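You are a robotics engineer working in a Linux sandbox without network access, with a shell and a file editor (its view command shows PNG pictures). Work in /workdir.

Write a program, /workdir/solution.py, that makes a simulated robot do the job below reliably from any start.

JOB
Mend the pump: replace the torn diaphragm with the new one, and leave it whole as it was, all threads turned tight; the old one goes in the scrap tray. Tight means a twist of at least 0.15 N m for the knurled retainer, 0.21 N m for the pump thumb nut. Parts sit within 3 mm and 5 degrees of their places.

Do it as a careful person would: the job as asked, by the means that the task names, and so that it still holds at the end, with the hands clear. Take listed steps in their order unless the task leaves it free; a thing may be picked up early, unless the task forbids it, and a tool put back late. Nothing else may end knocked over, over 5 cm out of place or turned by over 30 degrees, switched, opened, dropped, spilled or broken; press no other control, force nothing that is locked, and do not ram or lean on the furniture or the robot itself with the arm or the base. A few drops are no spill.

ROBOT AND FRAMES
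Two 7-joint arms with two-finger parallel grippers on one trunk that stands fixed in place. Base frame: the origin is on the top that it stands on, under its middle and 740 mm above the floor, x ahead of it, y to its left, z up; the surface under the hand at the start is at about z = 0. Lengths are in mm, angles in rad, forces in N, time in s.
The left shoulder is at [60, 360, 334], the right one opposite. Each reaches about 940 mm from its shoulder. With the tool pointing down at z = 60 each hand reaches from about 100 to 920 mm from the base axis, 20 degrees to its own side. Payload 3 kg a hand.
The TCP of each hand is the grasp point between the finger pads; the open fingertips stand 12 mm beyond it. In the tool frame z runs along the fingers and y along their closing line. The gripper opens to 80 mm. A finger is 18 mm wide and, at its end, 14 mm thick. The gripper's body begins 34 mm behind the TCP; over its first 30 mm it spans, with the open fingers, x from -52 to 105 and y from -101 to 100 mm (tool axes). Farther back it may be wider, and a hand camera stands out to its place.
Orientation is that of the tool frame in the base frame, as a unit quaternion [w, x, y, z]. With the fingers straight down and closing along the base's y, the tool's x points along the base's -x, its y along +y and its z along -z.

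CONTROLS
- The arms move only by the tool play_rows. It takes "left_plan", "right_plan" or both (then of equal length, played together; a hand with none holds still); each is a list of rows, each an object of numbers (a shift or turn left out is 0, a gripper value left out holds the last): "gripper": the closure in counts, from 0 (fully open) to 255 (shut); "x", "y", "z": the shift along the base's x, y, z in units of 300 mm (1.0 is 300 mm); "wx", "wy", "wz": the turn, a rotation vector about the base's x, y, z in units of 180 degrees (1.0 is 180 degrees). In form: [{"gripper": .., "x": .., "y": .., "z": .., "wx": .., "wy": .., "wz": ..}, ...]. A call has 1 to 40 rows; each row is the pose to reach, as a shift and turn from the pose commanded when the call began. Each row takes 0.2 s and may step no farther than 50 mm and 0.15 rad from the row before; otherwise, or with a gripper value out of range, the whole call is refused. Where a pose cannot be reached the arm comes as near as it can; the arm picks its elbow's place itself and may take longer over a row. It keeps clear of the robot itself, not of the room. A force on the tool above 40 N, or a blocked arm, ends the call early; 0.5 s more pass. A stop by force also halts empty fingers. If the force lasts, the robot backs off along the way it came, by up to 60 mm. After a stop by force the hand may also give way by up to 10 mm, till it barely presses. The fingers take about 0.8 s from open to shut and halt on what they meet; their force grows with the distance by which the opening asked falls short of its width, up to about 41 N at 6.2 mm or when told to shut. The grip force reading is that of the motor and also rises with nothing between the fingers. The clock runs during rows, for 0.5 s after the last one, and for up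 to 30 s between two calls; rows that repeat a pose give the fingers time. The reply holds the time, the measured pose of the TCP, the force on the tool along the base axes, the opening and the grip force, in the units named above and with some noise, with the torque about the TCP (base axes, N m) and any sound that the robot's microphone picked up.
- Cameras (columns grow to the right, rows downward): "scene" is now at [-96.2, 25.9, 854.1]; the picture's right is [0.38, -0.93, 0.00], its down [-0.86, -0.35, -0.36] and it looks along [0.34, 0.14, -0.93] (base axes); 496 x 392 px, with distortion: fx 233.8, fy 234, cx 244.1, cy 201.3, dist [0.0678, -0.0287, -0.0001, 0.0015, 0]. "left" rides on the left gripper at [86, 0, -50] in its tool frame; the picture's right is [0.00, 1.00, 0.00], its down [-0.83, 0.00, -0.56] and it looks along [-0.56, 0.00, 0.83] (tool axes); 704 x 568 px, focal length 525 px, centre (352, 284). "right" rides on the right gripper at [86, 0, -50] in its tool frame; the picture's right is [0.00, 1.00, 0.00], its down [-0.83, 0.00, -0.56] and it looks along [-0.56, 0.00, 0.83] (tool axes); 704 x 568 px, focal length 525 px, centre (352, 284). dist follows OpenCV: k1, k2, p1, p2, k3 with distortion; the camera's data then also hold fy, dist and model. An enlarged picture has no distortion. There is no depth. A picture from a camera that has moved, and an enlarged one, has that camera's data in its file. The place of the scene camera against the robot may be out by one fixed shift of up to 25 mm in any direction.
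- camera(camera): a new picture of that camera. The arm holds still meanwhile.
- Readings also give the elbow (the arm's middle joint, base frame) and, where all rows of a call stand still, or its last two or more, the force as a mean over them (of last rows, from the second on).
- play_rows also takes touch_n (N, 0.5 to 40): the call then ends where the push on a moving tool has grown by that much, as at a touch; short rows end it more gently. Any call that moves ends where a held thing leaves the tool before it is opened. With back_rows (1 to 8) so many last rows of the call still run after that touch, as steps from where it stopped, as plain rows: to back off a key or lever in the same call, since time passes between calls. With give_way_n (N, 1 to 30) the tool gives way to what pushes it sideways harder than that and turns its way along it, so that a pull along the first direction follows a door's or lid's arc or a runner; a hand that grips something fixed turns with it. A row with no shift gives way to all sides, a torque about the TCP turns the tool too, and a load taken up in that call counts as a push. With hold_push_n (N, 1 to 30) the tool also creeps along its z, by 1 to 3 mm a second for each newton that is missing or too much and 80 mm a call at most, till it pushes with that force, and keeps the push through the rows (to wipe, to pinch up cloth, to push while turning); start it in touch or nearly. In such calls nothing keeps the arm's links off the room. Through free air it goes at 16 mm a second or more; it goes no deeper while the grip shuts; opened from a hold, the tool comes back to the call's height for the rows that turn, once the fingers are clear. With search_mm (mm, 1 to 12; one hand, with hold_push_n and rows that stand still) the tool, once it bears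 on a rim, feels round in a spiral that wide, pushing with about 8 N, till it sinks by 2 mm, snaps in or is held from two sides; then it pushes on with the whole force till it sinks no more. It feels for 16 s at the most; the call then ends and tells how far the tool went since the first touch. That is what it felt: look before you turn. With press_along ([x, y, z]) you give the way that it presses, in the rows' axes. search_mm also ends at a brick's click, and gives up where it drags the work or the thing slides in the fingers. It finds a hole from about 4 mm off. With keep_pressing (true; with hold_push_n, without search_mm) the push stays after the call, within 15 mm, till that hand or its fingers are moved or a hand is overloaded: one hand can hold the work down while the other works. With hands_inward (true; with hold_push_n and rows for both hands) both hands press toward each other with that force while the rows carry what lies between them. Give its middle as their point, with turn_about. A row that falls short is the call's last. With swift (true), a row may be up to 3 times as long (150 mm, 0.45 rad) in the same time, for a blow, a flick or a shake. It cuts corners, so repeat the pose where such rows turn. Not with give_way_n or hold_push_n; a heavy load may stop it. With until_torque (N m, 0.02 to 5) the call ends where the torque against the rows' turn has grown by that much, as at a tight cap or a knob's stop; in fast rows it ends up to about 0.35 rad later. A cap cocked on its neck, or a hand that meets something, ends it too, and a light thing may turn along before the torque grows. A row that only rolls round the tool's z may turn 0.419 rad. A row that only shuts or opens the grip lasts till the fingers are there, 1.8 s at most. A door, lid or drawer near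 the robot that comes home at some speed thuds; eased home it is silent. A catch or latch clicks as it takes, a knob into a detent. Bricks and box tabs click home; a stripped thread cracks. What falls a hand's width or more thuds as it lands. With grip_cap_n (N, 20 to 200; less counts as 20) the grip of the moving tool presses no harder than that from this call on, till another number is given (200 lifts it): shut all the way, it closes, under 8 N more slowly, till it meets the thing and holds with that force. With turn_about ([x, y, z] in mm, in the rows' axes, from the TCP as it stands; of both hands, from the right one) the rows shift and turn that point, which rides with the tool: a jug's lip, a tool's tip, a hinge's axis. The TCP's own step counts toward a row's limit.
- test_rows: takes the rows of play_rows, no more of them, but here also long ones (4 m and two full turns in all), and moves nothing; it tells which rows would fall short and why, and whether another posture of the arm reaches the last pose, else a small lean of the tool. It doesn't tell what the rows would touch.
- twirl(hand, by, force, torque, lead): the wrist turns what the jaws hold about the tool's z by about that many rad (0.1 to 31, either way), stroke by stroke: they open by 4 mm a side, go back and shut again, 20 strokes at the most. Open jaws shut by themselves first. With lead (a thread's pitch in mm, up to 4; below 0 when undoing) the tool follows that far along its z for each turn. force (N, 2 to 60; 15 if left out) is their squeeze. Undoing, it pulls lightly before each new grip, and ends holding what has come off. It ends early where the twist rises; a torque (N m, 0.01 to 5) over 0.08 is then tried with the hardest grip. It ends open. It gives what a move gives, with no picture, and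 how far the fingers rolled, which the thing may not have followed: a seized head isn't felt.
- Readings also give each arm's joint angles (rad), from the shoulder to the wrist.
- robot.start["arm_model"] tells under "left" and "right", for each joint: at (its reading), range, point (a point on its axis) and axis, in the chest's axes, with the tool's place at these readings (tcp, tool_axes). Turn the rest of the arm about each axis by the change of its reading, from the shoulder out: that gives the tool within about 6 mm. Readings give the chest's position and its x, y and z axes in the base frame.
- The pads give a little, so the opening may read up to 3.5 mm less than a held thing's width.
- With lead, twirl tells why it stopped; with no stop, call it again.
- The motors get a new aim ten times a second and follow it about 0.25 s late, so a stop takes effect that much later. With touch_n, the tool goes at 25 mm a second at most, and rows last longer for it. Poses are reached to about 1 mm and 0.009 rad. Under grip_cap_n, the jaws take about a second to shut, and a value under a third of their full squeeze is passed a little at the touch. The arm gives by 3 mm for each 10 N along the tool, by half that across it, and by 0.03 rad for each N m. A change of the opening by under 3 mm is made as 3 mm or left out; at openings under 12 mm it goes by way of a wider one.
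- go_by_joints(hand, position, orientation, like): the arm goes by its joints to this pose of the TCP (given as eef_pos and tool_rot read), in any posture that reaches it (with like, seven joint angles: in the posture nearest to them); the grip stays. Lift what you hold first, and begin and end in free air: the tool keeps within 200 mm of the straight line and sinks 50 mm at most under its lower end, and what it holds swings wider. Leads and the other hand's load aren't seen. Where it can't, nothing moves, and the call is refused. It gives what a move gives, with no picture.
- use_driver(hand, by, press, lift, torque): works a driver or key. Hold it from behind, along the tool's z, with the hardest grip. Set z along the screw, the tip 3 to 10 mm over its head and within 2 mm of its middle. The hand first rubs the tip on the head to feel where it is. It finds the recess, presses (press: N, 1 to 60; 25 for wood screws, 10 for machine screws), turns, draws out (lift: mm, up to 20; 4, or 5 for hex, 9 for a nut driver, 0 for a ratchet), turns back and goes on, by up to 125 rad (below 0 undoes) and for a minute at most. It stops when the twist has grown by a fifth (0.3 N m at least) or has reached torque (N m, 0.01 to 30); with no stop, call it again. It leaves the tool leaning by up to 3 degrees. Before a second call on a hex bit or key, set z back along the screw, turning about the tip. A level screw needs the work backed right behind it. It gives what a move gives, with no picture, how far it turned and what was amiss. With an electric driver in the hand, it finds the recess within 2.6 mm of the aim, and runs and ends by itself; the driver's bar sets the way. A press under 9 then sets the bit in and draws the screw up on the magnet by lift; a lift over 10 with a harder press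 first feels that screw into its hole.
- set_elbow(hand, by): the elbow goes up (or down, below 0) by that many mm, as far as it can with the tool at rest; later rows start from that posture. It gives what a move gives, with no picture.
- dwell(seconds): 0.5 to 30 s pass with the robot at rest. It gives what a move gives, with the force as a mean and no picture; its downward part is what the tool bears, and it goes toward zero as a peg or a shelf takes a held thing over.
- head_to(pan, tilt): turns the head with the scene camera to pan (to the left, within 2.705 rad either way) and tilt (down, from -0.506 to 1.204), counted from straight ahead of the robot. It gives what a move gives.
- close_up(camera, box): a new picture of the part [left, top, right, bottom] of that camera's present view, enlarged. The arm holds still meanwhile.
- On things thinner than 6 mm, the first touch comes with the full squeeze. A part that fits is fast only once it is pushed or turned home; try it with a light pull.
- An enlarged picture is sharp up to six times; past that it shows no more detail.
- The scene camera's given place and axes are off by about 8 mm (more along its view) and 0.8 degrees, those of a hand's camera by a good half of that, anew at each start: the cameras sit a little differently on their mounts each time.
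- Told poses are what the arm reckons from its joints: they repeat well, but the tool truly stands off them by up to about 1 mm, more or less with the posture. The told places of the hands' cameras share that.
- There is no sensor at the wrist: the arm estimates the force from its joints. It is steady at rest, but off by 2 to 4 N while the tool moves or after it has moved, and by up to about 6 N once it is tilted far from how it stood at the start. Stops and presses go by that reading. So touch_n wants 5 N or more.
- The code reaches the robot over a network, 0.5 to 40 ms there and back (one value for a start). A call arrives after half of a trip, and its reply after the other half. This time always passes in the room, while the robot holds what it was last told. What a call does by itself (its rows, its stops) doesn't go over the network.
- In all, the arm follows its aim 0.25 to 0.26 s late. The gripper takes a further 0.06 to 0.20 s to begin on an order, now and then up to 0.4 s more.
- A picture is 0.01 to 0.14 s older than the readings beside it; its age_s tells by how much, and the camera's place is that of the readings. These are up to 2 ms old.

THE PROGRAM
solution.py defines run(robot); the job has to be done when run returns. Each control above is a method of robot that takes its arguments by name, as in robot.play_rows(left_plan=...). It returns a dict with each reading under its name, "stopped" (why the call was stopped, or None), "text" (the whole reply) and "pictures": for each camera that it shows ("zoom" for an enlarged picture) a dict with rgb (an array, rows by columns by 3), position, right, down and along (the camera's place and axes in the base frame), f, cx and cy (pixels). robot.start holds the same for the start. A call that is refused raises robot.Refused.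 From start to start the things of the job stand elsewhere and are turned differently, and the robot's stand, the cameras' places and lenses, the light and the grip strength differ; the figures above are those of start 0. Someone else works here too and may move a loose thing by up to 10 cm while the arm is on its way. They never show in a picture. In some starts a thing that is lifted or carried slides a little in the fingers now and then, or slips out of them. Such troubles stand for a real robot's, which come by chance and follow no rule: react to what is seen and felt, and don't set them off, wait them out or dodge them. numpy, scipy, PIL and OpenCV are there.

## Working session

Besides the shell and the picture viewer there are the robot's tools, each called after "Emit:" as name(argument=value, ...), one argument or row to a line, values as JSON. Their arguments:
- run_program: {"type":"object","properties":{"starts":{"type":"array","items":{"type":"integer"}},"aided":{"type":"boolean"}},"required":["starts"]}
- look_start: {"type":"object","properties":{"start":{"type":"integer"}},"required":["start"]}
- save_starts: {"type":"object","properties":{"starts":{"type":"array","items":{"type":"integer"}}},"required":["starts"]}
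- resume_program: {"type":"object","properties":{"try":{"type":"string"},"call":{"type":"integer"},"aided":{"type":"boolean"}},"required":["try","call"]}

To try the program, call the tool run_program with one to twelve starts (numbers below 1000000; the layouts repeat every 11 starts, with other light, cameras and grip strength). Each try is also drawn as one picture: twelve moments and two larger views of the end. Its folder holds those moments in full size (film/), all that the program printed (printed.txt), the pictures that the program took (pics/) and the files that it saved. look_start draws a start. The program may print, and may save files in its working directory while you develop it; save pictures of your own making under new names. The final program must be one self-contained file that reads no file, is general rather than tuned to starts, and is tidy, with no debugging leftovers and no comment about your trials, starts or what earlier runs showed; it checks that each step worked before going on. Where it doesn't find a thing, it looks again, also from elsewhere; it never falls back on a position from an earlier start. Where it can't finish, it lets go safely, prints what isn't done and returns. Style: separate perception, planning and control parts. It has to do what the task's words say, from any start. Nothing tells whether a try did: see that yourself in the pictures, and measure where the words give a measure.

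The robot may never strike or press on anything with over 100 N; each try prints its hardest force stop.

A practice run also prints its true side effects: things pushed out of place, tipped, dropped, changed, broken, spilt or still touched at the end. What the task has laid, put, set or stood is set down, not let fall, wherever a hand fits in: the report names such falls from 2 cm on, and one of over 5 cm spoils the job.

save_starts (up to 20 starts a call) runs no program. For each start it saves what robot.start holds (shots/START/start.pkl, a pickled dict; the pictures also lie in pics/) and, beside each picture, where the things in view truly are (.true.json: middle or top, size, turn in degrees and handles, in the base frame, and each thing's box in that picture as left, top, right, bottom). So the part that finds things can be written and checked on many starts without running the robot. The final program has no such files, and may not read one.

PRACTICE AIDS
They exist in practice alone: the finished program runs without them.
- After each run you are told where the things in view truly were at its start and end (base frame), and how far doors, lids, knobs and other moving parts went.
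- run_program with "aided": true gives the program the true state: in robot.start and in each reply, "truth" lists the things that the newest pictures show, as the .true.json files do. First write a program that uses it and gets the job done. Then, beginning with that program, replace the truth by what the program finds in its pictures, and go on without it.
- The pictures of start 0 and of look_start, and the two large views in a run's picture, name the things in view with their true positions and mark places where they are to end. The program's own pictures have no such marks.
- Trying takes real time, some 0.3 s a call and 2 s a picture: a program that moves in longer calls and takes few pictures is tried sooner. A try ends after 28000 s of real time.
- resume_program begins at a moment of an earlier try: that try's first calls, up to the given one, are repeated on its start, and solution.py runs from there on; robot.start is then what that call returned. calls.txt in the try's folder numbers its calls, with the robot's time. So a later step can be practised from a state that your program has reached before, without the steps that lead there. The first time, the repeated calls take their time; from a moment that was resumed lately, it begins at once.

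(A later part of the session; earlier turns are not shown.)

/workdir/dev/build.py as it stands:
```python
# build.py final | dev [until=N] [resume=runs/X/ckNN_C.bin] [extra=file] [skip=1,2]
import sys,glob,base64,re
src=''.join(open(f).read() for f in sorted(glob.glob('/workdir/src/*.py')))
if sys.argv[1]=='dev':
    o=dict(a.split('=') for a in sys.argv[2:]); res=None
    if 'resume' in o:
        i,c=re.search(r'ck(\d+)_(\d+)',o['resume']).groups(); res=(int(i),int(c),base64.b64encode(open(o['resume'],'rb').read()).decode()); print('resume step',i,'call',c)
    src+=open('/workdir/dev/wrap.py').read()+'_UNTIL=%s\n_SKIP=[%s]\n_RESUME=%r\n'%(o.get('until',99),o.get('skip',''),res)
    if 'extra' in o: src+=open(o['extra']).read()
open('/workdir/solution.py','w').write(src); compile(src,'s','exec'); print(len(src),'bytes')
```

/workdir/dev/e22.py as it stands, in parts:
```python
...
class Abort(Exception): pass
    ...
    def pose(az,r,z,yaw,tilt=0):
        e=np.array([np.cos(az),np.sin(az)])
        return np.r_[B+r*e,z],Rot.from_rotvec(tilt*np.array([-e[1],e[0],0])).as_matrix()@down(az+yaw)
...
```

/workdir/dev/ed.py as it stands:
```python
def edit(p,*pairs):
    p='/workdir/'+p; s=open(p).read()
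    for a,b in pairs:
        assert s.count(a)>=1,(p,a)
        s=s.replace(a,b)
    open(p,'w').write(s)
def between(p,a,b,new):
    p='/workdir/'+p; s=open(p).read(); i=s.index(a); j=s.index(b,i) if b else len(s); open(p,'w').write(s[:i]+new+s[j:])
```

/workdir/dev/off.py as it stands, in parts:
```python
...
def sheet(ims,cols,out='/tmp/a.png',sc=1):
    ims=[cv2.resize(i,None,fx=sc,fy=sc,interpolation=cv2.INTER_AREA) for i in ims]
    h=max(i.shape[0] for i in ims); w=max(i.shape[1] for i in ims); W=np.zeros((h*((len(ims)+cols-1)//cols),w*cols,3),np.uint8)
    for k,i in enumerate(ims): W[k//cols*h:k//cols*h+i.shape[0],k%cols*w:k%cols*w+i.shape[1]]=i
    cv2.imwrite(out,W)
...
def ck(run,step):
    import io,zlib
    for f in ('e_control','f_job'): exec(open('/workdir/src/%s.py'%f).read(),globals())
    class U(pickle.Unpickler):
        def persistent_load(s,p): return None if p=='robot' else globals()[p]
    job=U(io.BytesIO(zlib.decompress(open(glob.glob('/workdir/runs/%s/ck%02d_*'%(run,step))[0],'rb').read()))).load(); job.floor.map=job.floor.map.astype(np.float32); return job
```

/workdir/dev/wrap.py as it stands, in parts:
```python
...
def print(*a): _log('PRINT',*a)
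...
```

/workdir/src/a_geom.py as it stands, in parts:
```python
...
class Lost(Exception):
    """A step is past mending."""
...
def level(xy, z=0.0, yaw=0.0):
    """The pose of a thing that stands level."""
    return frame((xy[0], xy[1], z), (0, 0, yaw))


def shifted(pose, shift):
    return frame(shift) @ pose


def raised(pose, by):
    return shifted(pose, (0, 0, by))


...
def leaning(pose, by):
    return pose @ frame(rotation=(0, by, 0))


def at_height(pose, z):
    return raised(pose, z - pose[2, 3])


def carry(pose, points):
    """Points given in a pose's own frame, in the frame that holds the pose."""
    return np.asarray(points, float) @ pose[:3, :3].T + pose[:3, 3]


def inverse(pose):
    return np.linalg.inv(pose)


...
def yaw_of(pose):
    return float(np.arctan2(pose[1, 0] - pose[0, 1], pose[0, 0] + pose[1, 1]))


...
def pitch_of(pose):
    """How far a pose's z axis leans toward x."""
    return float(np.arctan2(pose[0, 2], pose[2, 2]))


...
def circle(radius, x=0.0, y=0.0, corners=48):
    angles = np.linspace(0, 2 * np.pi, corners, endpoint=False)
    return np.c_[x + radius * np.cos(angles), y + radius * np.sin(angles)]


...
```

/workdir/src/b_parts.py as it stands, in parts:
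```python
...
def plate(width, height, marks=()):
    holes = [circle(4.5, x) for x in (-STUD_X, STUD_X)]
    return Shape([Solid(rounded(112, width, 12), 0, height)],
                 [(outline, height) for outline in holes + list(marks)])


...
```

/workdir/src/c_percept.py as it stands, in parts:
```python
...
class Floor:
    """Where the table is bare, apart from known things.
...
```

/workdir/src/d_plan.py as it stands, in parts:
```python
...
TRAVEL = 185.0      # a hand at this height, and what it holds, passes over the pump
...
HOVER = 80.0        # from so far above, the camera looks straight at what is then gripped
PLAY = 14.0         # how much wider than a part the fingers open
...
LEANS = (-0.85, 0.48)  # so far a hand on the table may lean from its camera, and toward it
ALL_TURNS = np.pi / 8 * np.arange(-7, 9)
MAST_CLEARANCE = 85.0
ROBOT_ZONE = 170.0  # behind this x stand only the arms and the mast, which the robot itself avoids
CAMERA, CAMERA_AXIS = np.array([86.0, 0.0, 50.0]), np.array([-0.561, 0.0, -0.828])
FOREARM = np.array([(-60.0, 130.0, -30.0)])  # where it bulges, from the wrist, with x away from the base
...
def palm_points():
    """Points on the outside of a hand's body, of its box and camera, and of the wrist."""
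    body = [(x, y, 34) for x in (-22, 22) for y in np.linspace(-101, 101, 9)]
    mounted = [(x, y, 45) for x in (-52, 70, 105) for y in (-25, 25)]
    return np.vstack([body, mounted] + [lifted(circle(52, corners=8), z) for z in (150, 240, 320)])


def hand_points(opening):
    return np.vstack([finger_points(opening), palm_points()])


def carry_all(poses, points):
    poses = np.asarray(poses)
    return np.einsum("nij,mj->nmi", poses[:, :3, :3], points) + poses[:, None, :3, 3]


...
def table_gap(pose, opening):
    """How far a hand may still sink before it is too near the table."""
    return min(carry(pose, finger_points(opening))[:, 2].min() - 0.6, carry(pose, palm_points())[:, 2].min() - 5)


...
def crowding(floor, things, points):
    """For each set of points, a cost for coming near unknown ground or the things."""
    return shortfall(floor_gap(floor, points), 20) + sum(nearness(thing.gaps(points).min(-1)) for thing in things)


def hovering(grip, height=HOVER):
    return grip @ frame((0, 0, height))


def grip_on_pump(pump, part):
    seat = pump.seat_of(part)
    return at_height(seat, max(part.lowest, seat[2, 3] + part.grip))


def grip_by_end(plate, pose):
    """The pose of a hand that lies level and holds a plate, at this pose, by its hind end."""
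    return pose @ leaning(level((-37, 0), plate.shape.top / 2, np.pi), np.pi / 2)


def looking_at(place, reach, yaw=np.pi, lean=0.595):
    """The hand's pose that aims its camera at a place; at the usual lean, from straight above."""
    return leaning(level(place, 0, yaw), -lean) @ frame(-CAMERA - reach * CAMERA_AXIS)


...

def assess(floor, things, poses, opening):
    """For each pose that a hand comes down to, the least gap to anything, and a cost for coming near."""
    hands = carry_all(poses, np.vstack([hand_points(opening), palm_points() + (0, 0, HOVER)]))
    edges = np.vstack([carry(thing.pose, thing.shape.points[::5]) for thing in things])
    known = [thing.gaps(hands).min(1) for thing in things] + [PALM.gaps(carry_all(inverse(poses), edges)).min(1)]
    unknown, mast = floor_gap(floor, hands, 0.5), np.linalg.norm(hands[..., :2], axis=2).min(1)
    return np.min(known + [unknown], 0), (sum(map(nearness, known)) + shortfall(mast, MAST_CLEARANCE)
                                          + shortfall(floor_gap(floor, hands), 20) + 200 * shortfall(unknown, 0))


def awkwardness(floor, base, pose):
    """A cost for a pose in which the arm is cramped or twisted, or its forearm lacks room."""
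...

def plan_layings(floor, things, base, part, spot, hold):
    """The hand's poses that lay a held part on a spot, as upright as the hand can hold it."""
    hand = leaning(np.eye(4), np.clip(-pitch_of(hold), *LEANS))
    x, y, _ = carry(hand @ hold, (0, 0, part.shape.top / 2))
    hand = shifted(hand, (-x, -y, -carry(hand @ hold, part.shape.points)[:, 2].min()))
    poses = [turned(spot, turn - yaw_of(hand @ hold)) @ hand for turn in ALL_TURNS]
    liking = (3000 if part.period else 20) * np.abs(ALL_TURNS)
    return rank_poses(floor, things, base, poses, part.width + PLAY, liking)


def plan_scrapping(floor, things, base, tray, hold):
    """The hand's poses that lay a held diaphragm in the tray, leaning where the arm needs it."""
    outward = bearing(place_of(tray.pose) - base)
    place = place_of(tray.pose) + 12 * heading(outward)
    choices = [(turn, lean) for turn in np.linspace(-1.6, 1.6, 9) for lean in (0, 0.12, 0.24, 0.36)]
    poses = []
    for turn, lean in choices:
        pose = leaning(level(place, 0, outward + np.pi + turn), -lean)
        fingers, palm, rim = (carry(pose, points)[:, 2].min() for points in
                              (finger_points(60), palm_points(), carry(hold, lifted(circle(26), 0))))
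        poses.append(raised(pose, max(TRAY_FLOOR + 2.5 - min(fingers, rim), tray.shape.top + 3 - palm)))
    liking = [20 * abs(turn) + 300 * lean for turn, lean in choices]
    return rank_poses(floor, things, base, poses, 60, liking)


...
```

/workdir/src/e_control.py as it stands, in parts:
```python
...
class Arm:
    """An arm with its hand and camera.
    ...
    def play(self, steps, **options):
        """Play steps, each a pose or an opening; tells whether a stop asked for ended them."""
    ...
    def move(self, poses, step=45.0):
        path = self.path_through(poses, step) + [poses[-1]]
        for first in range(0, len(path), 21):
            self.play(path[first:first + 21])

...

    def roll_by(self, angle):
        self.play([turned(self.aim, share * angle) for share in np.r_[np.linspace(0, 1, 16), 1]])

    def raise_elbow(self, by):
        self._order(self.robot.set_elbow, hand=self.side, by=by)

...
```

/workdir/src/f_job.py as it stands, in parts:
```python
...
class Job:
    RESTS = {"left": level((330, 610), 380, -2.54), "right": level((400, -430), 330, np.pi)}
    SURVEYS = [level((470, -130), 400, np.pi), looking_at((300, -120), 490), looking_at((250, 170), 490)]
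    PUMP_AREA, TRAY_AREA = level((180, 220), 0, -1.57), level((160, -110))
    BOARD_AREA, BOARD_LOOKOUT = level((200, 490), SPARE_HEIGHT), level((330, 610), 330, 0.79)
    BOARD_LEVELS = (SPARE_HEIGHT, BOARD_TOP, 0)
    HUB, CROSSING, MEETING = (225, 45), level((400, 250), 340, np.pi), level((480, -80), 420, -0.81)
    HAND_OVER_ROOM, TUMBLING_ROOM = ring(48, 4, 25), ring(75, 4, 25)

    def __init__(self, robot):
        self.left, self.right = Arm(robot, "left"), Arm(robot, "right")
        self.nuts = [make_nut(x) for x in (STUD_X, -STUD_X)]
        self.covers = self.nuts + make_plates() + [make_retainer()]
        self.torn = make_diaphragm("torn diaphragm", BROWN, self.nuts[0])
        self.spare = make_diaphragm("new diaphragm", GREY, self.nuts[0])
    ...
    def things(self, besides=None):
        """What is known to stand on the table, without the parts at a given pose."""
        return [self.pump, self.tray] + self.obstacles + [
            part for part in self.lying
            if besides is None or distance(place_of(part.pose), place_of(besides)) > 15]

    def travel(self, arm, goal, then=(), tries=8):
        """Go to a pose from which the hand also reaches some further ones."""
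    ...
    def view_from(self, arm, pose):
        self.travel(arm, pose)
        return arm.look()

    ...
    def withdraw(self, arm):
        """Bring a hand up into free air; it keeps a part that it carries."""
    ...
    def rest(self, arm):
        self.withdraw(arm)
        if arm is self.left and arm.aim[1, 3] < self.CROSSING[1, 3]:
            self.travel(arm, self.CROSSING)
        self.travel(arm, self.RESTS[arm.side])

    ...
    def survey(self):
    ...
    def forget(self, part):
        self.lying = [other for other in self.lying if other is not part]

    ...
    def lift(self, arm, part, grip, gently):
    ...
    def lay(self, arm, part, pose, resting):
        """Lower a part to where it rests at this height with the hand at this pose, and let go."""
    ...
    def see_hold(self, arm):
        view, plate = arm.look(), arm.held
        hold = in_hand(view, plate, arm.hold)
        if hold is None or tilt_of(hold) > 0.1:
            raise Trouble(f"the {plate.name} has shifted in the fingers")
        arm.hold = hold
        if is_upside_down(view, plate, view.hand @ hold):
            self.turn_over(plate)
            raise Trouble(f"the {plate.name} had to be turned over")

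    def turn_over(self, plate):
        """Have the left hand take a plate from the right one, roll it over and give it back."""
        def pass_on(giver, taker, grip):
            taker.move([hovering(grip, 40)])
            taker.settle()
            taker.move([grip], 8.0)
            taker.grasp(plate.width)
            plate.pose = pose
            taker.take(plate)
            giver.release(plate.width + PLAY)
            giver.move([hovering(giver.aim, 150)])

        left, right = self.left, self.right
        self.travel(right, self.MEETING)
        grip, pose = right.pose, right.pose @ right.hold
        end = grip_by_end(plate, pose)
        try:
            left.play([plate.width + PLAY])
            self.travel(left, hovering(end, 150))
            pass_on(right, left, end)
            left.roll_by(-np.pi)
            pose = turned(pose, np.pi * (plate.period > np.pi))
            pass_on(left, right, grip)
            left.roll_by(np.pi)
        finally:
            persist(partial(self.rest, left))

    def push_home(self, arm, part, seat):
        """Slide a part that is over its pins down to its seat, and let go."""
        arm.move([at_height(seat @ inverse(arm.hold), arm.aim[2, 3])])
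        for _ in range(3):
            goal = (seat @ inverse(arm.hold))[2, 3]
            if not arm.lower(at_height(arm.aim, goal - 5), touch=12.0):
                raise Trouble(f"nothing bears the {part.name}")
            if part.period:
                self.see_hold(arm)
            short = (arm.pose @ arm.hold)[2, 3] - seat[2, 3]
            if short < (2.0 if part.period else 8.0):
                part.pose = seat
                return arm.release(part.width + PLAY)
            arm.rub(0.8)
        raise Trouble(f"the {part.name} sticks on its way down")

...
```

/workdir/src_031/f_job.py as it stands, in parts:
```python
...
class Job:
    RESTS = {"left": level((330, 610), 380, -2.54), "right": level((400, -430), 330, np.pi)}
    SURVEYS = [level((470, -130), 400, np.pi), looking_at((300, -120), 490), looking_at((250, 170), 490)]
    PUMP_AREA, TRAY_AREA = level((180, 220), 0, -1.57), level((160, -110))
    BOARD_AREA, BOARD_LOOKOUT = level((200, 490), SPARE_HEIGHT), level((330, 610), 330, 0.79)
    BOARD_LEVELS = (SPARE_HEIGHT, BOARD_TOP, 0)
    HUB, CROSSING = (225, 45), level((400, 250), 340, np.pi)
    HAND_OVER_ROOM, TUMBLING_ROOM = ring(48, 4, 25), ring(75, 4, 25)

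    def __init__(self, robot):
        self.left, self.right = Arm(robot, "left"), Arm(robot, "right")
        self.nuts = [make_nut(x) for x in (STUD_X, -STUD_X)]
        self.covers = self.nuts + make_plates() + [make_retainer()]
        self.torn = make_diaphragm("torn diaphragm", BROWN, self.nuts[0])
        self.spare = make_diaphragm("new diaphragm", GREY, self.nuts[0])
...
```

```bash
cd /workdir; cat dev/off.py dev/mock.py dev/ed.py; cat > /tmp/e.py <<'EOF'
exec(open('dev/ed.py').read())
between('src/d_plan.py','def grip_by_end(','def looking_at(','')
edit('src/d_plan.py',
('''def plan_layings(floor, things, base, part, spot, hold):
    """The hand's poses that lay a held part on a spot, as upright as the hand can hold it."""
    hand = leaning(np.eye(4), np.clip(-pitch_of(hold), *LEANS))
    x, y, _ = carry(hand @ hold, (0, 0, part.shape.top / 2))
    hand = shifted(hand, (-x, -y, -carry(hand @ hold, part.shape.points)[:, 2].min()))
''','''def setting_down(part, hold, lean):
    """The pose of a leaning hand whose part touches the table, with its middle over the origin."""
    hand = leaning(np.eye(4), lean)
    x, y, _ = carry(hand @ hold, (0, 0, part.shape.top / 2))
    return shifted(hand, (-x, -y, -carry(hand @ hold, part.shape.points)[:, 2].min()))


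def plan_layings(floor, things, base, part, spot, hold):
    """The hand's poses that lay a held part on a spot, as upright as the hand can hold it."""
    hand = setting_down(part, hold, np.clip(-pitch_of(hold), *LEANS))
'''),
('''def plan_scrapping(''','''def plan_topplings(floor, things, base, plate, hold):
    """Ways to turn a held plate over, the best first, each as three poses of the hand.

    The first lays the plate down, the second takes it by one end, and the third stands it on the
    other end, past upright, so that it tips back to where it lay.
    """
    by_end = leaning(level((-38, 0), 15.5), LEANS[0])
    hands = [inverse(hold), by_end, shifted(setting_down(plate, inverse(by_end), 1.02), (-40, 0, 0))]
    spots = np.array([level((x, y), 0, yaw) for x in range(330, 640, 25) for y in range(-220, 0, 25)
                      for yaw in ALL_TURNS])
    cost = 3 * crowding(floor, things, carry_all(spots, plate.shape.face * (1.6, 1.6, 0)))
    for hand in hands:
        cost += assess(floor, things, spots @ hand, plate.width + PLAY)[1]
        cost += [awkwardness(floor, base, pose) for pose in spots @ hand]
    return [[spot @ hand for hand in hands] for spot in spots[np.argsort(cost)[:40]]]


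def plan_scrapping('''))
between('src/e_control.py','    def roll_by(','    def raise_elbow(','')
between('src/f_job.py','    def turn_over(','    def push_home(','''    def turn_over(self, arm, plate):
        for flat, by_end, on_end in plan_topplings(self.floor, self.things(), arm.base, plate, arm.hold):
            with suppress(Unreachable):
                self.travel(arm, hovering(flat), [flat, hovering(by_end), by_end, at_height(by_end, TRAVEL),
                                                  at_height(on_end, TRAVEL), on_end], tries=2)
                break
        else:
            raise Lost(f"there is no room to turn the {plate.name} over")
        self.lay(arm, plate, flat, 0)
        place = plate.pose
        arm.move([hovering(flat, 40), hovering(by_end, 40)])
        self.lift(arm, plate, by_end, 30)
        arm.move([at_height(on_end, TRAVEL)])
        self.lay(arm, plate, on_end, 0)
        plate.pose = place
        arm.move([hovering(arm.aim)], 8.0)

''')
edit('src/f_job.py',('self.turn_over(plate)','self.turn_over(arm, plate)'),
('HUB, CROSSING, MEETING = (225, 45), level((400, 250), 340, np.pi), level((480, -80), 420, -0.81)','HUB, CROSSING = (225, 45), level((400, 250), 340, np.pi)'))
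EOF
python3 /tmp/e.py; ls runs/031_start64/*.bin
```

```text
import pickle, glob, sys, json, time, os
for f in ('a_geom','b_parts','c_percept','d_plan'):
    if os.path.exists('/workdir/src/%s.py'%f): exec(open('/workdir/src/%s.py'%f).read())
np.set_printoptions(suppress=True,precision=2,linewidth=200)
CAM=np.eye(4); CAM[:3,:3]=np.c_[[0,-1,0],[-0.8277,0,0.5611],[-0.5611,0,-0.8277]]; CAM[:3,3]=[86,0,50]
def load(f,eye,opening=80):
    p,r=pickle.load(open(f,'rb')) if f.endswith('.pkl') else (dict(json.load(open(f[:-4]+'.json')),rgb=cv2.imread(f)[:,:,::-1]),{})
    told=np.eye(4); told[:3,:3]=np.c_[p['right'],p['down'],p['along']]; told[:3,3]=p['position']
    h=told@inverse(CAM); h=frame(h[:3,3],turn_between(np.eye(4),h))
    v=View(p,eye,h,opening); v.truth={t['name']:t for t in r.get('truth',[])}; return v
def tp(t): return level(t['centre'],t['foot_top_z'][0],np.radians(t['yaw']))
def draw(v,shape,pose,m=None,scale=1,crop=None):
    im=np.ascontiguousarray(v.rgb[:,:,::-1]).astype(np.uint8); im[v.open==0]//=2
    im=cv2.resize(im,None,fx=scale,fy=scale,interpolation=cv2.INTER_CUBIC)
    px=v.project(carry(pose,shape.points[v.visible(shape,pose,shape.points)]))
    for p in px: cv2.circle(im,tuple(((p+.5)*scale*16-8).astype(int).tolist()),18,(0,0,255),-1,cv2.LINE_AA,4)
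    if m is not None and len(m.points):
        ok=np.abs(m.errors(pose))<max(1,.25*v.pixels_per_mm(carry(pose,(0,0,shape.top))))
        for p in v.project(carry(pose,m.points[ok])): cv2.circle(im,tuple(((p+.5)*scale*16-8).astype(int).tolist()),20,(0,255,0),-1,cv2.LINE_AA,4)
    return np.ascontiguousarray(im[::-1,::-1])
def sheet(ims,cols,out='/tmp/a.png',sc=1):
    ims=[cv2.resize(i,None,fx=sc,fy=sc,interpolation=cv2.INTER_AREA) for i in ims]
    h=max(i.shape[0] for i in ims); w=max(i.shape[1] for i in ims); W=np.zeros((h*((len(ims)+cols-1)//cols),w*cols,3),np.uint8)
    for k,i in enumerate(ims): W[k//cols*h:k//cols*h+i.shape[0],k%cols*w:k%cols*w+i.shape[1]]=i
    cv2.imwrite(out,W)
def ps(p): return 'None' if p is None else '%s yaw %.2f rp %s'%(p[:3,3],np.degrees(yaw_of(p)),np.degrees(p[2,:2]))
def ss(s): return 'None' if s is None else ps(s.pose)+' sup %.2f n %d'%(s.support,sum(m.expected for m in s.matches))
def kit():
    nuts=[make_nut(44),make_nut(-44)]; plates=make_plates(); ret=make_retainer(); torn=make_diaphragm('torn',BROWN,nuts[0]); new=make_diaphragm('new',GREY,nuts[0])
    return nuts,plates,ret,torn,new,Pump(nuts+plates+[ret,torn]),make_tray()
def pics(run):
    return sorted(glob.glob('/workdir/runs/%s/pics/*_right.png'%run)+glob.glob('/workdir/runs/%s/pics/*_left.png'%run),key=lambda f:int(os.path.basename(f).split('_')[0]))
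def pic(run,call):
    import re
    calls=[int(re.search(r'#(\d+)',l).group(1)) for l in open('/workdir/runs/%s/log.txt'%run) if re.search(r'#\d+ camera',l)]
    fs=[f for f in pics(run) if not os.path.basename(f).startswith('000')]
    return fs[len(fs)-len(calls)+calls.index(call)]
def ck(run,step):
    import io,zlib
    for f in ('e_control','f_job'): exec(open('/workdir/src/%s.py'%f).read(),globals())
    class U(pickle.Unpickler):
        def persistent_load(s,p): return None if p=='robot' else globals()[p]
    job=U(io.BytesIO(zlib.decompress(open(glob.glob('/workdir/runs/%s/ck%02d_*'%(run,step))[0],'rb').read()))).load(); job.floor.map=job.floor.map.astype(np.float32); return job
import glob,pickle,time,sys
exec(''.join(open(f).read() for f in sorted(glob.glob('/workdir/src/*.py'))))
W=pickle.load(open('/workdir/dev/worlds.pkl','rb')); K=int(sys.argv[1]) if len(sys.argv)>1 else 3
mount,table,PP,TP,d,T=W[K]
class Robot:
    class Refused(Exception): pass
    def __init__(s):
        s.start=pickle.load(open('/workdir/shots/%d/start.pkl'%K,'rb')); s.t=0; s.n=0
        s.P={h:frame(s.start[h+'_eef_pos'],Rotation.from_quat(np.roll(s.start[h+'_tool_rot'],-1)).as_rotvec()) for h in('left','right')}; s.w={'left':80,'right':80}; s.tw=0
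    def rep(s,stop=None):
        r={'stopped':stop,'text':'every row is in reach','t':s.t}
        for h,P in s.P.items():
            H=P@Arm.TOOL; az=bearing(place_of(H)-BASES[h]); q=wrapped((az-yaw_of(H)+np.pi)*(1 if h=='right' else -1),-0.785)
            r.update({h+'_eef_pos':P[:3,3].tolist(),h+'_tool_rot':np.roll(Rotation.from_matrix(P[:3,:3]).as_quat(),1).tolist(),h+'_opening':s.w[h],h+'_torque':[0,0,s.tw],h+'_joint angles':[0]*6+[q]})
        return r
    def play_rows(s,**k):
        h='left' if 'left_plan' in k else 'right'; rows=k[h+'_plan']; assert 1<=len(rows)<=40,len(rows); P0=prev=s.P[h]; s.n+=1
        if 'until_torque' in k:
            s.tq=getattr(s,'tq',0)+1
            if s.tq%8>4: s.t+=1; return s.rep('as asked: torque')
        for r in rows:
            P=np.eye(4); P[:3,3]=P0[:3,3]+300*np.array([r.get(a,0) for a in'xyz']); P[:3,:3]=cv2.Rodrigues(np.pi*np.array([r.get(a,0.) for a in('wx','wy','wz')]))[0]@P0[:3,:3]
            w=turn_between(prev,P); a=np.linalg.norm(w); dd=distance(P[:3,3],prev[:3,3]); assert dd<=50,dd
            assert a<=0.15 or (a<0.419 and np.hypot(*w[:2])<0.01 and dd<1),(w,dd)
            prev=P; s.t+=0.2
            if 'gripper' in r: s.w[h]=80*(1-r['gripper']/255)
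        s.tw=0.3 if 'until_torque' in k else 0
        s.P[h]=P; s.t+=0.5; return s.rep()
    def test_rows(s,**k): assert len(list(k.values())[0])<=40; return s.rep()
    def go_by_joints(s,hand,position,orientation,like): s.P[hand]=frame(position,Rotation.from_quat(np.roll(orientation,-1)).as_rotvec()); s.t+=2; return s.rep()
    def camera(s,camera):
        s.pics=getattr(s,'pics',0)+1; p,_=pickle.load(open(d+'/survey%s.pkl'%'AB'[s.pics%2==0],'rb')); return {'pictures':{camera:p}}
def seek_near(view,thing,guess,radius=12): return Sighting(guess,1,[])
def seek(view,thing,guess,radius,avoid=()): return Sighting(TP if thing.name=='scrap tray' else guess,1,None)
def first_sight(view,thing,guess,radius): view.eye.mount=mount; return Sighting(PP if thing.name=='pump' else level((200,490),20),1,None)
def calibrate(s,thing,h): return thing.pose
def confirm(*a): return True
def in_hand(view,p,hold): return hold
Job.find.__defaults__=((),seek)
Arm.expect_width=lambda s,w,m=0:None; Arm._check_hold=lambda s:None
def lower(s,g,touch=7):
    h=g[2,3]
    f=sys._getframe(1); n=f.f_code.co_name
    z={'descend':h,'scrap':h,'slip_on':h,'start':h+4,'push_home':h+5,'lay':f.f_locals.get('pose',np.eye(4))[2,3]}[n]
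    s.move([at_height(g,z)],2.0); return z>h
Arm.lower=lower
Arm.pulls_free=lambda s: sys._getframe(1).f_code.co_name=='undo' and sys._getframe(1).f_locals['thread'].turns<0.1
R=Robot(); job=Job(R)
for name,step in job.steps():
    t=time.time(); step(); print('%-45s t %.0f calls %d cpu %.1f'%(name,R.t,R.n,time.time()-t),np.round(job.right.aim[:3,3]))
job.finish(); print(R.t,R.pics)
def edit(p,*pairs):
    p='/workdir/'+p; s=open(p).read()
    for a,b in pairs:
        assert s.count(a)>=1,(p,a)
        s=s.replace(a,b)
    open(p,'w').write(s)
def between(p,a,b,new):
    p='/workdir/'+p; s=open(p).read(); i=s.index(a); j=s.index(b,i) if b else len(s); open(p,'w').write(s[:i]+new+s[j:])
runs/031_start64/ck01_39.bin
runs/031_start64/ck02_73.bin
runs/031_start64/ck03_107.bin
runs/031_start64/ck04_124.bin
runs/031_start64/ck05_142.bin
runs/031_start64/ck06_160.bin
runs/031_start64/ck07_178.bin
runs/031_start64/ck08_225.bin
runs/031_start64/ck09_242.bin
runs/031_start64/ck10_292.bin
runs/031_start64/ck11_311.bin
runs/031_start64/ck12_366.bin
runs/031_start64/ck13_387.bin
runs/031_start64/ck14_408.bin
runs/031_start64/ck15_430.bin
runs/031_start64/ck16_451.bin
runs/031_start64/ck17_496.bin
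runs/031_start64/ck18_537.bin
runs/031_start64/ck19_554.bin
runs/031_start64/ck20_571.bin
```

```bash
cd /workdir; cat > /tmp/t1.py <<'EOF'
exec(open('/workdir/dev/off.py').read())
for s in range(64,76):
  for step,k in ((13,4),(15,2)):
    try: job=ck('031_start%d'%s,step)
    except Exception as e: continue
    p=job.covers[k]; job.forget(p); t=time.time()
    P=plan_topplings(job.floor,job.things(),job.right.base,p,level((0,0),-p.grip))
    t=time.time()-t
    g=[(assess(job.floor,job.things(),[h],p.width+PLAY),awkwardness(job.floor,job.right.base,h)) for h in P[0]]
    print(s,s%11,p.name,'%.1fs'%t,P[0][0][:2,3],'yaw %.0f'%np.degrees(yaw_of(P[0][0])),[(round(float(a[0][0])),round(float(a[1][0])),round(float(w))) for a,w in g],'tg',[round(table_gap(h,62),1) for h in P[0]], P[0][2][2,3].round())
EOF
python3 /tmp/t1.py
```

```text
64 9 valve plate 5.0s [ 505. -145.] yaw 135 [(23, 0, 7), (1, 4559, 0), (3, 1349, 0)] tg [np.float64(0.7), np.float64(0.2), np.float64(17.0)] 88.0
64 9 pump head 3.9s [ 405. -120.] yaw 135 [(8, 74, 17), (9, 599, 5), (13, 1463, 35)] tg [np.float64(1.4), np.float64(0.2), np.float64(20.2)] 91.0
65 10 valve plate 4.2s [ 505. -120.] yaw 135 [(34, 0, 3), (16, 4559, 0), (7, 2794, 1)] tg [np.float64(0.7), np.float64(0.2), np.float64(17.0)] 88.0
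65 10 pump head 3.8s [ 430. -120.] yaw 135 [(29, 0, 12), (6, 195, 2), (21, 223, 5)] tg [np.float64(1.4), np.float64(0.2), np.float64(20.2)] 91.0
66 0 valve plate 4.1s [ 380. -120.] yaw -45 [(4, 289, 0), (-1, 6491, 0), (-7, 13991, 0)] tg [np.float64(0.7), np.float64(0.2), np.float64(17.0)] 88.0
66 0 pump head 3.7s [ 380. -120.] yaw -45 [(4, 144, 0), (-1, 6491, 0), (-5, 9852, 0)] tg [np.float64(1.4), np.float64(0.2), np.float64(20.2)] 91.0
67 1 valve plate 4.8s [ 530. -170.] yaw 135 [(34, 0, 0), (1, 8561, 0), (9, 378, 450)] tg [np.float64(0.7), np.float64(0.2), np.float64(17.0)] 88.0
67 1 pump head 4.3s [ 405. -120.] yaw 135 [(4, 144, 17), (7, 672, 5), (9, 239, 35)] tg [np.float64(1.4), np.float64(0.2), np.float64(20.2)] 91.0
68 2 valve plate 4.2s [ 530. -145.] yaw 135 [(-1, 11005, 0), (3, 8561, 0), (5, 1556, 0)] tg [np.float64(0.7), np.float64(0.2), np.float64(17.0)] 88.0
68 2 pump head 4.1s [ 455. -120.] yaw 135 [(7, 27, 8), (9, 484, 1), (9, 729, 3)] tg [np.float64(1.4), np.float64(0.2), np.float64(20.2)] 91.0
69 3 valve plate 4.3s [ 505. -145.] yaw 135 [(23, 0, 0), (4, 4559, 0), (4, 1902, 0)] tg [np.float64(0.7), np.float64(0.2), np.float64(17.0)] 88.0
69 3 pump head 3.9s [ 380. -120.] yaw -45 [(4, 167, 0), (-1, 3337, 0), (38, 1590, 0)] tg [np.float64(1.4), np.float64(0.2), np.float64(20.2)] 91.0
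70 4 valve plate 3.8s [ 530. -170.] yaw 135 [(34, 0, 128), (1, 8561, 0), (9, 3452, 450)] tg [np.float64(0.7), np.float64(0.2), np.float64(17.0)] 88.0
70 4 pump head 3.6s [ 330. -120.] yaw 135 [(7, 166, 46), (-1, 7581, 20), (6, 235, 396)] tg [np.float64(1.4), np.float64(0.2), np.float64(20.2)] 91.0
71 5 valve plate 3.9s [480. -70.] yaw 135 [(17, 0, 16), (6, 2025, 6), (6, 2290, 11)] tg [np.float64(0.7), np.float64(0.2), np.float64(17.0)] 88.0
71 5 pump head 3.8s [430. -70.] yaw 135 [(33, 0, 29), (5, 225, 13), (8, 583, 19)] tg [np.float64(1.4), np.float64(0.2), np.float64(20.2)] 91.0
72 6 valve plate 3.9s [ 505. -145.] yaw 135 [(23, 0, 26), (-2, 5335, 0), (3, 1475, 0)] tg [np.float64(0.7), np.float64(0.2), np.float64(17.0)] 88.0
72 6 pump head 3.6s [ 405. -120.] yaw 135 [(7, 90, 17), (6, 673, 5), (0, 1507, 35)] tg [np.float64(1.4), np.float64(0.2), np.float64(20.2)] 91.0
73 7 valve plate 3.9s [ 355. -170.] yaw -45 [(4, 319, 0), (-1, 5530, 627), (-3, 5634, 0)] tg [np.float64(0.7), np.float64(0.2), np.float64(17.0)] 88.0
73 7 pump head 3.4s [ 405. -170.] yaw -45 [(12, 0, 0), (-1, 10074, 310), (7, 3522, 0)] tg [np.float64(1.4), np.float64(0.2), np.float64(20.2)] 91.0
74 8 valve plate 3.9s [ 505. -195.] yaw -45 [(26, 0, 0), (4, 124, 180), (-2, 3546, 0)] tg [np.float64(0.7), np.float64(0.2), np.float64(17.0)] 88.0
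74 8 pump head 3.2s [ 430. -120.] yaw 135 [(30, 0, 12), (19, 8, 2), (21, 342, 5)] tg [np.float64(1.4), np.float64(0.2), np.float64(20.2)] 91.0
75 9 valve plate 3.2s [ 505. -145.] yaw 135 [(23, 0, 0), (1, 4559, 0), (3, 1518, 0)] tg [np.float64(0.7), np.float64(0.2), np.float64(17.0)] 88.0
75 9 pump head 3.0s [ 405. -120.] yaw 135 [(7, 55, 17), (-1, 1015, 5), (13, 1314, 35)] tg [np.float64(1.4), np.float64(0.2), np.float64(20.2)] 91.0
```

```bash
cd /workdir; cat > /tmp/t2.py <<'EOF'
exec(open('/workdir/dev/off.py').read())
ims=[]
for s in (64,66,68,70,73,74):
  for step,k in ((13,4),):
    job=ck('031_start%d'%s,step)
    p=job.covers[k]; job.forget(p)
    P=plan_topplings(job.floor,job.things(),job.right.base,p,level((0,0),-p.grip))
    m=job.floor.map; im=np.dstack([np.where(m>0,230,120)]*3).astype(np.uint8); im=cv2.resize(im,None,fx=2,fy=2,interpolation=0)
    def px(q): return tuple(((q[:2]-Floor.CORNER)/1.25).astype(int).tolist())
    for t in job.things():
        for q in carry(t.pose,t.shape.points): cv2.circle(im,px(q),1,(0,0,0),-1)
    for h,c in zip(P[0],((0,160,0),(255,0,0),(0,0,255))):
        for q in carry(h,hand_points(62)): cv2.circle(im,px(q),2 if q[2]>100 else 4,c,-1)
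    im=im[130:650,130:720]; ims.append(np.ascontiguousarray(im[::-1]))
sheet(ims,3)
EOF
python3 /tmp/t2.py
```

```text
(no output)
```

View /tmp/a.png

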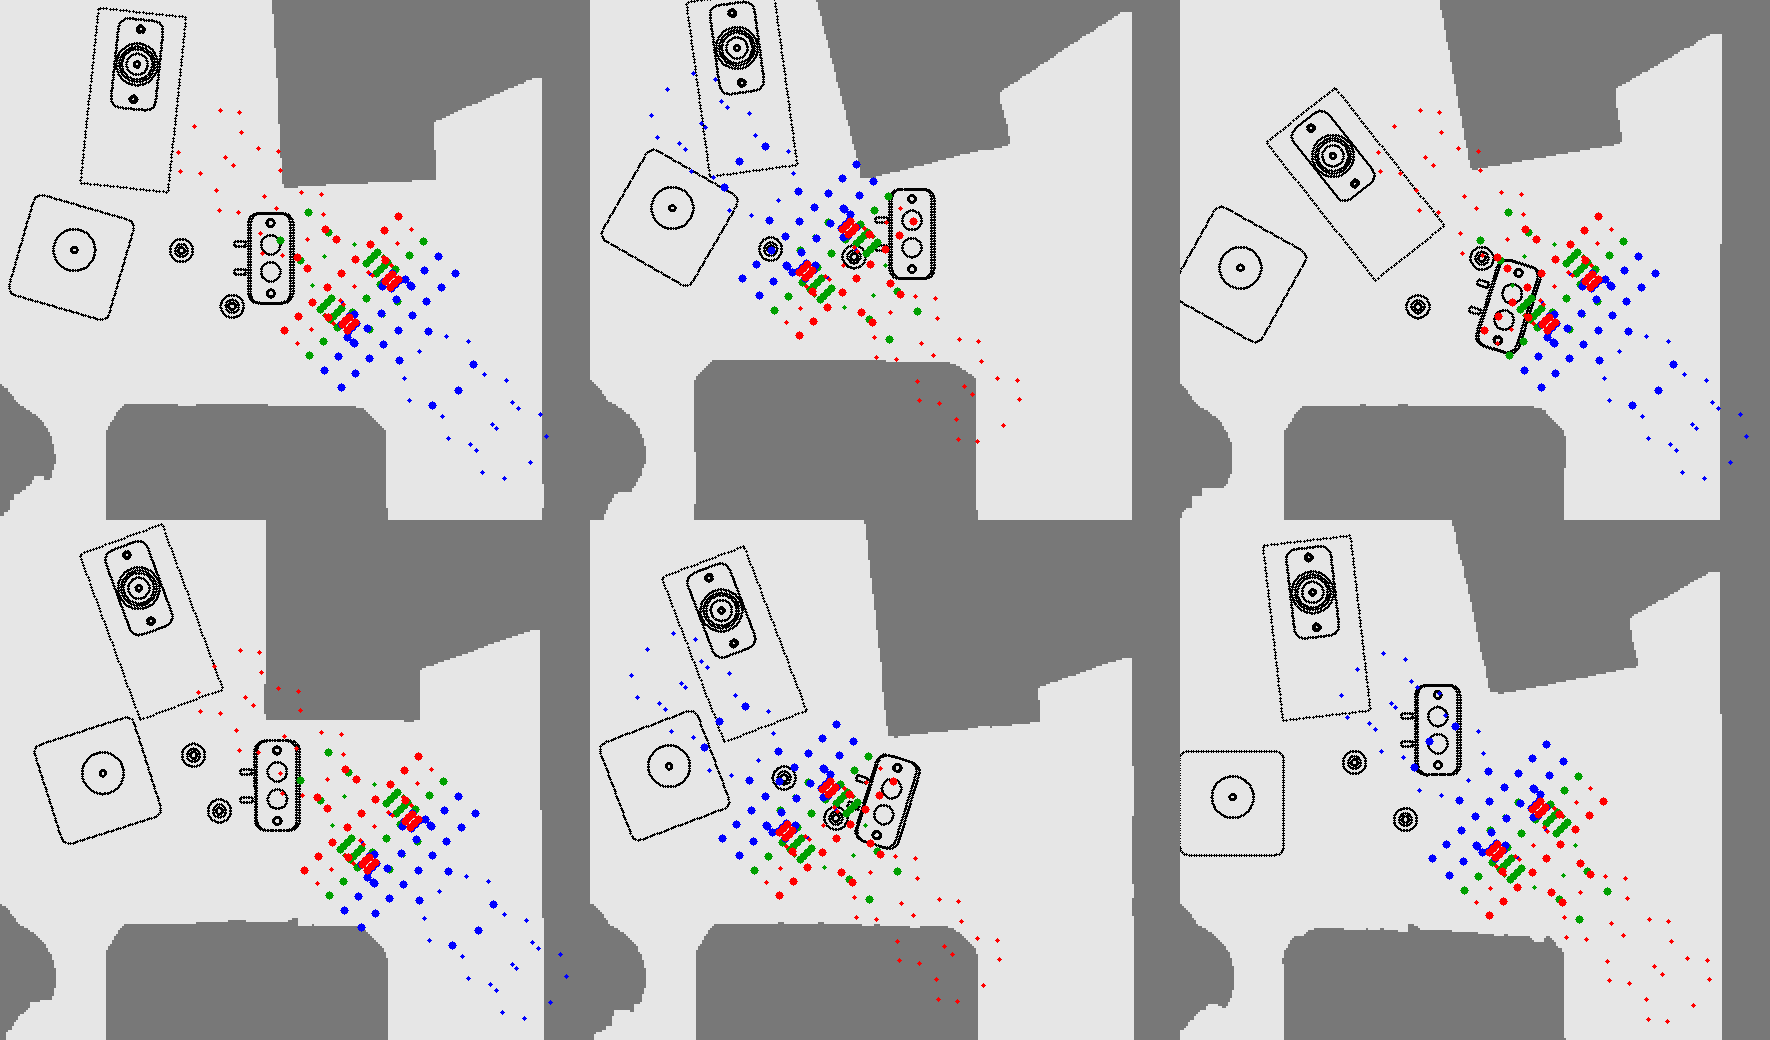

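```bash
cd /workdir; cat > /tmp/e.py <<'EOF'
exec(open('dev/ed.py').read())
between('src/d_plan.py','def plan_topplings(','def plan_scrapping(','''def on_end(plate):
    """The hand's pose that stands a plate, gripped `BY_END`, on its other end, leaning past upright.

    It is given in the frame of the plate as that lies after tipping over.
    """
    return shifted(setting_down(plate, inverse(BY_END), 1.02), (-40, 0, 0))


def plan_room(floor, things, base, hands):
    """Poses of a plate on the table with room for a hand in some poses against it, the best first."""
    spots = np.array([level((x, y), 0, yaw) for x in range(330, 640, 20) for y in range(-220, 0, 20)
                      for yaw in ALL_TURNS])
    footprint = [(x, y, 0) for x, y in product(range(-60, 61, 20), range(-45, 46, 18))]
    cost = 5 * crowding(floor, things, carry_all(spots, footprint))
    spots, cost = spots[np.argsort(cost)[:1000]], np.sort(cost)[:1000]
    for poses in (spots @ hand for hand in hands):
        cost += assess(floor, things, poses, 65, 15)[1] + [awkwardness(floor, base, pose) for pose in poses]
    return spots[np.argsort(cost)[:40]]


''')
edit('src/d_plan.py',('def assess(floor, things, poses, opening):','def assess(floor, things, poses, opening, hover=HOVER):'),
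('palm_points() + (0, 0, HOVER)]))','palm_points() + (0, 0, hover)]))'),
('MAST_CLEARANCE = 85.0\n','MAST_CLEARANCE = 85.0\nBY_END = leaning(level((-38, 0), 15.5), LEANS[0])  # a grip on a plate, in its frame\n'))
between('src/f_job.py','    def turn_over(','    def push_home(','''    def go_to_room(self, arm, hands):
        """Go over a place at which the hand can take some poses against a plate; gives the plate's pose."""
        for spot in plan_room(self.floor, self.things(), arm.base, hands):
            poses = [spot @ hand for hand in hands]
            with suppress(Unreachable):
                self.travel(arm, raised(poses[0], 40), poses + [at_height(poses[-1], TRAVEL)], tries=2)
                return spot
        raise Lost(f"there is no room to turn the {arm.held.name} over")

    def turn_over(self, arm, plate):
        """Lay a plate down, take it by one end, stand it on the other and let it tip over."""
        spot = self.go_to_room(arm, [inverse(arm.hold), BY_END])
        self.lay(arm, plate, spot @ inverse(arm.hold), 0)
        arm.move([raised(arm.aim, 45), raised(spot @ BY_END, 45)])
        self.lift(arm, plate, spot @ BY_END, 15)
        spot = self.go_to_room(arm, [on_end(plate)])
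        self.lay(arm, plate, spot @ on_end(plate), 0)
        plate.pose = spot
        arm.move([raised(arm.aim, 60)], 8.0)

''')
EOF
python3 /tmp/e.py; cat > /tmp/t2.py <<'EOF'
exec(open('/workdir/dev/off.py').read())
ims=[]
for s in range(64,76):
  for step,k in ((13,4),):
    job=ck('031_start%d'%s,step)
    p=job.covers[k]; job.forget(p); t=time.time()
    H=[level((0,0),p.grip),BY_END]; A=plan_room(job.floor,job.things(),job.right.base,H); B=plan_room(job.floor,job.things(),job.right.base,[on_end(p)])
    P=[A[0]@H[0],A[0]@H[1],B[0]@on_end(p)]
    g=[(assess(job.floor,job.things(),[h],65,15),awkwardness(job.floor,job.right.base,h)) for h in P]
    print(s,s%11,'%.1fs'%(time.time()-t),[(h[:2,3].round(),round(np.degrees(yaw_of(h)))) for h in P[::2]],[(round(float(a[0][0])),round(float(a[1][0])),round(float(w))) for a,w in g])
    m=job.floor.map; im=np.dstack([np.where(m>0,230,120)]*3).astype(np.uint8); im=cv2.resize(im,None,fx=2,fy=2,interpolation=0)
    def px(q): return tuple(((q[:2]-Floor.CORNER)/1.25).astype(int).tolist())
    for t in job.things():
        for q in carry(t.pose,t.shape.points): cv2.circle(im,px(q),1,(0,0,0),-1)
    for h,c in zip(P,((0,160,0),(255,0,0),(0,0,255))):
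        for q in carry(h,hand_points(62)): cv2.circle(im,px(q),2 if q[2]>100 else 4,c,-1)
    im=im[130:650,130:720]; ims.append(np.ascontiguousarray(im[::-1]))
sheet(ims,4,sc=0.7)
EOF
python3 /tmp/t2.py
```

```text
64 9 2.4s [(array([ 550., -160.]), 112), (array([ 543., -123.]), -68)] [(23, 0, 64), (17, 12, 41), (63, 0, 0)]
65 10 2.4s [(array([ 550., -120.]), 112), (array([523., -63.]), -68)] [(26, 0, 90), (46, 0, 63), (48, 0, 0)]
66 0 2.4s [(array([ 630., -120.]), 90), (array([ 563., -123.]), -68)] [(9, 121, 290), (9, 282, 388), (31, 0, 0)]
67 1 2.6s [(array([ 550., -140.]), 112), (array([543., -83.]), -68)] [(27, 0, 77), (34, 0, 52), (55, 0, 0)]
68 2 2.7s [(array([ 570., -140.]), 112), (array([543., -63.]), -68)] [(9, 1, 71), (22, 124, 48), (32, 0, 0)]
69 3 2.7s [(array([ 550., -160.]), 112), (array([ 543., -143.]), -68)] [(23, 0, 64), (17, 62, 41), (59, 0, 0)]
70 4 2.7s [(array([ 590., -180.]), 112), (array([ 543., -123.]), -68)] [(33, 0, 49), (10, 848, 26), (52, 0, 0)]
71 5 2.7s [(array([ 550., -100.]), 112), (array([543., -63.]), -68)] [(24, 0, 105), (21, 0, 76), (46, 0, 0)]
72 6 2.7s [(array([ 570., -160.]), 112), (array([ 543., -103.]), -68)] [(32, 0, 59), (14, 195, 38), (52, 0, 0)]
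73 7 2.8s [(array([ 590., -180.]), 112), (array([ 543., -143.]), -68)] [(28, 0, 1241), (9, 848, 26), (50, 0, 0)]
74 8 2.8s [(array([ 530., -180.]), -45), (array([ 543., -123.]), -68)] [(41, 0, 0), (12, 0, 0), (73, 0, 0)]
75 9 2.8s [(array([ 570., -160.]), 112), (array([ 543., -123.]), -68)] [(30, 0, 59), (17, 79, 38), (63, 0, 0)]
```

View /tmp/a.png

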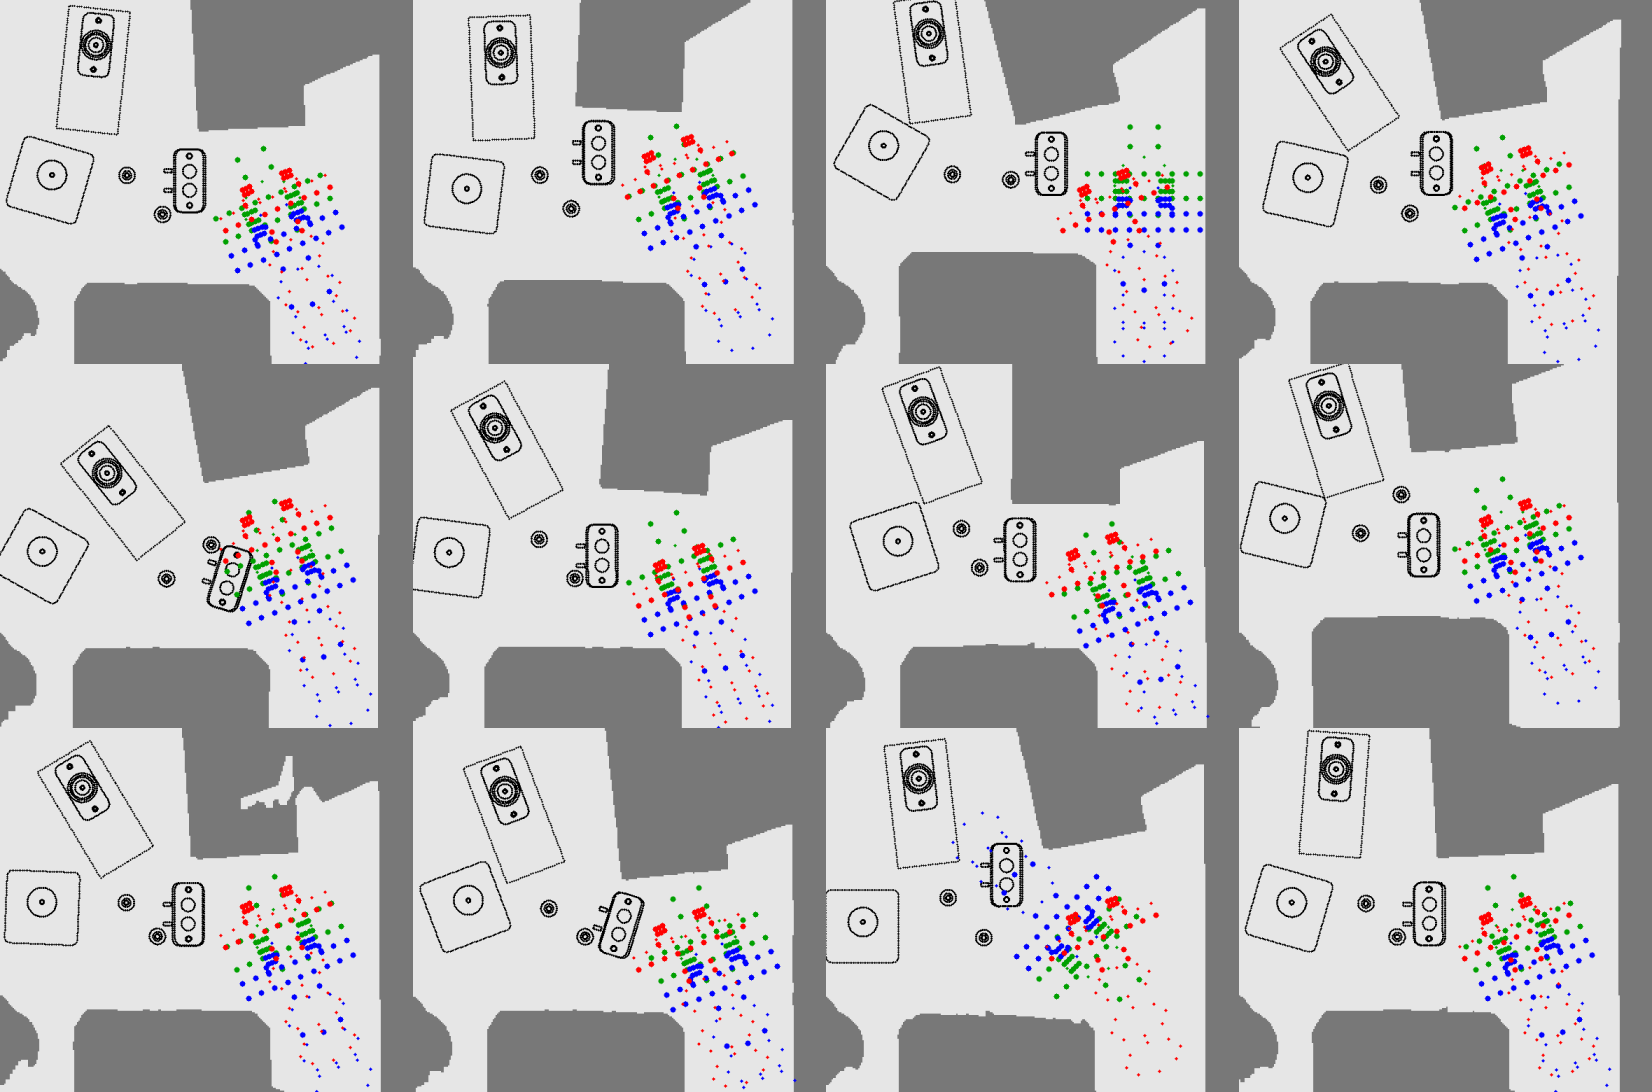

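```bash
cd /workdir; cat > dev/x_turn.py <<'EOF'

def _EXTRA(job):
    job.rest(job.left); job.survey()
    p=job.covers[2]; r=job.right
    Arm.expect_width=lambda s,a,b=None:None; Arm._check_hold=lambda s:None
    job.travel(r,level((330,-100),185,-1.57))
    q=job.covers[4]; q.pose=level((400,-100),0,-1.57); job.lying.append(q)
    r.play([50.0]); r.held=p; r.hold=level((0,0),-14)
    try: job.turn_over(r,p); print('turned'); job.withdraw(r); job.view_from(r,hovering(grip_on_pump(job.pump,p),200))
    except (Trouble,Lost) as e: print('FAILED',e)
EOF
python3 dev/build.py dev until=0 extra=dev/x_turn.py
```

```text
100874 bytes
```

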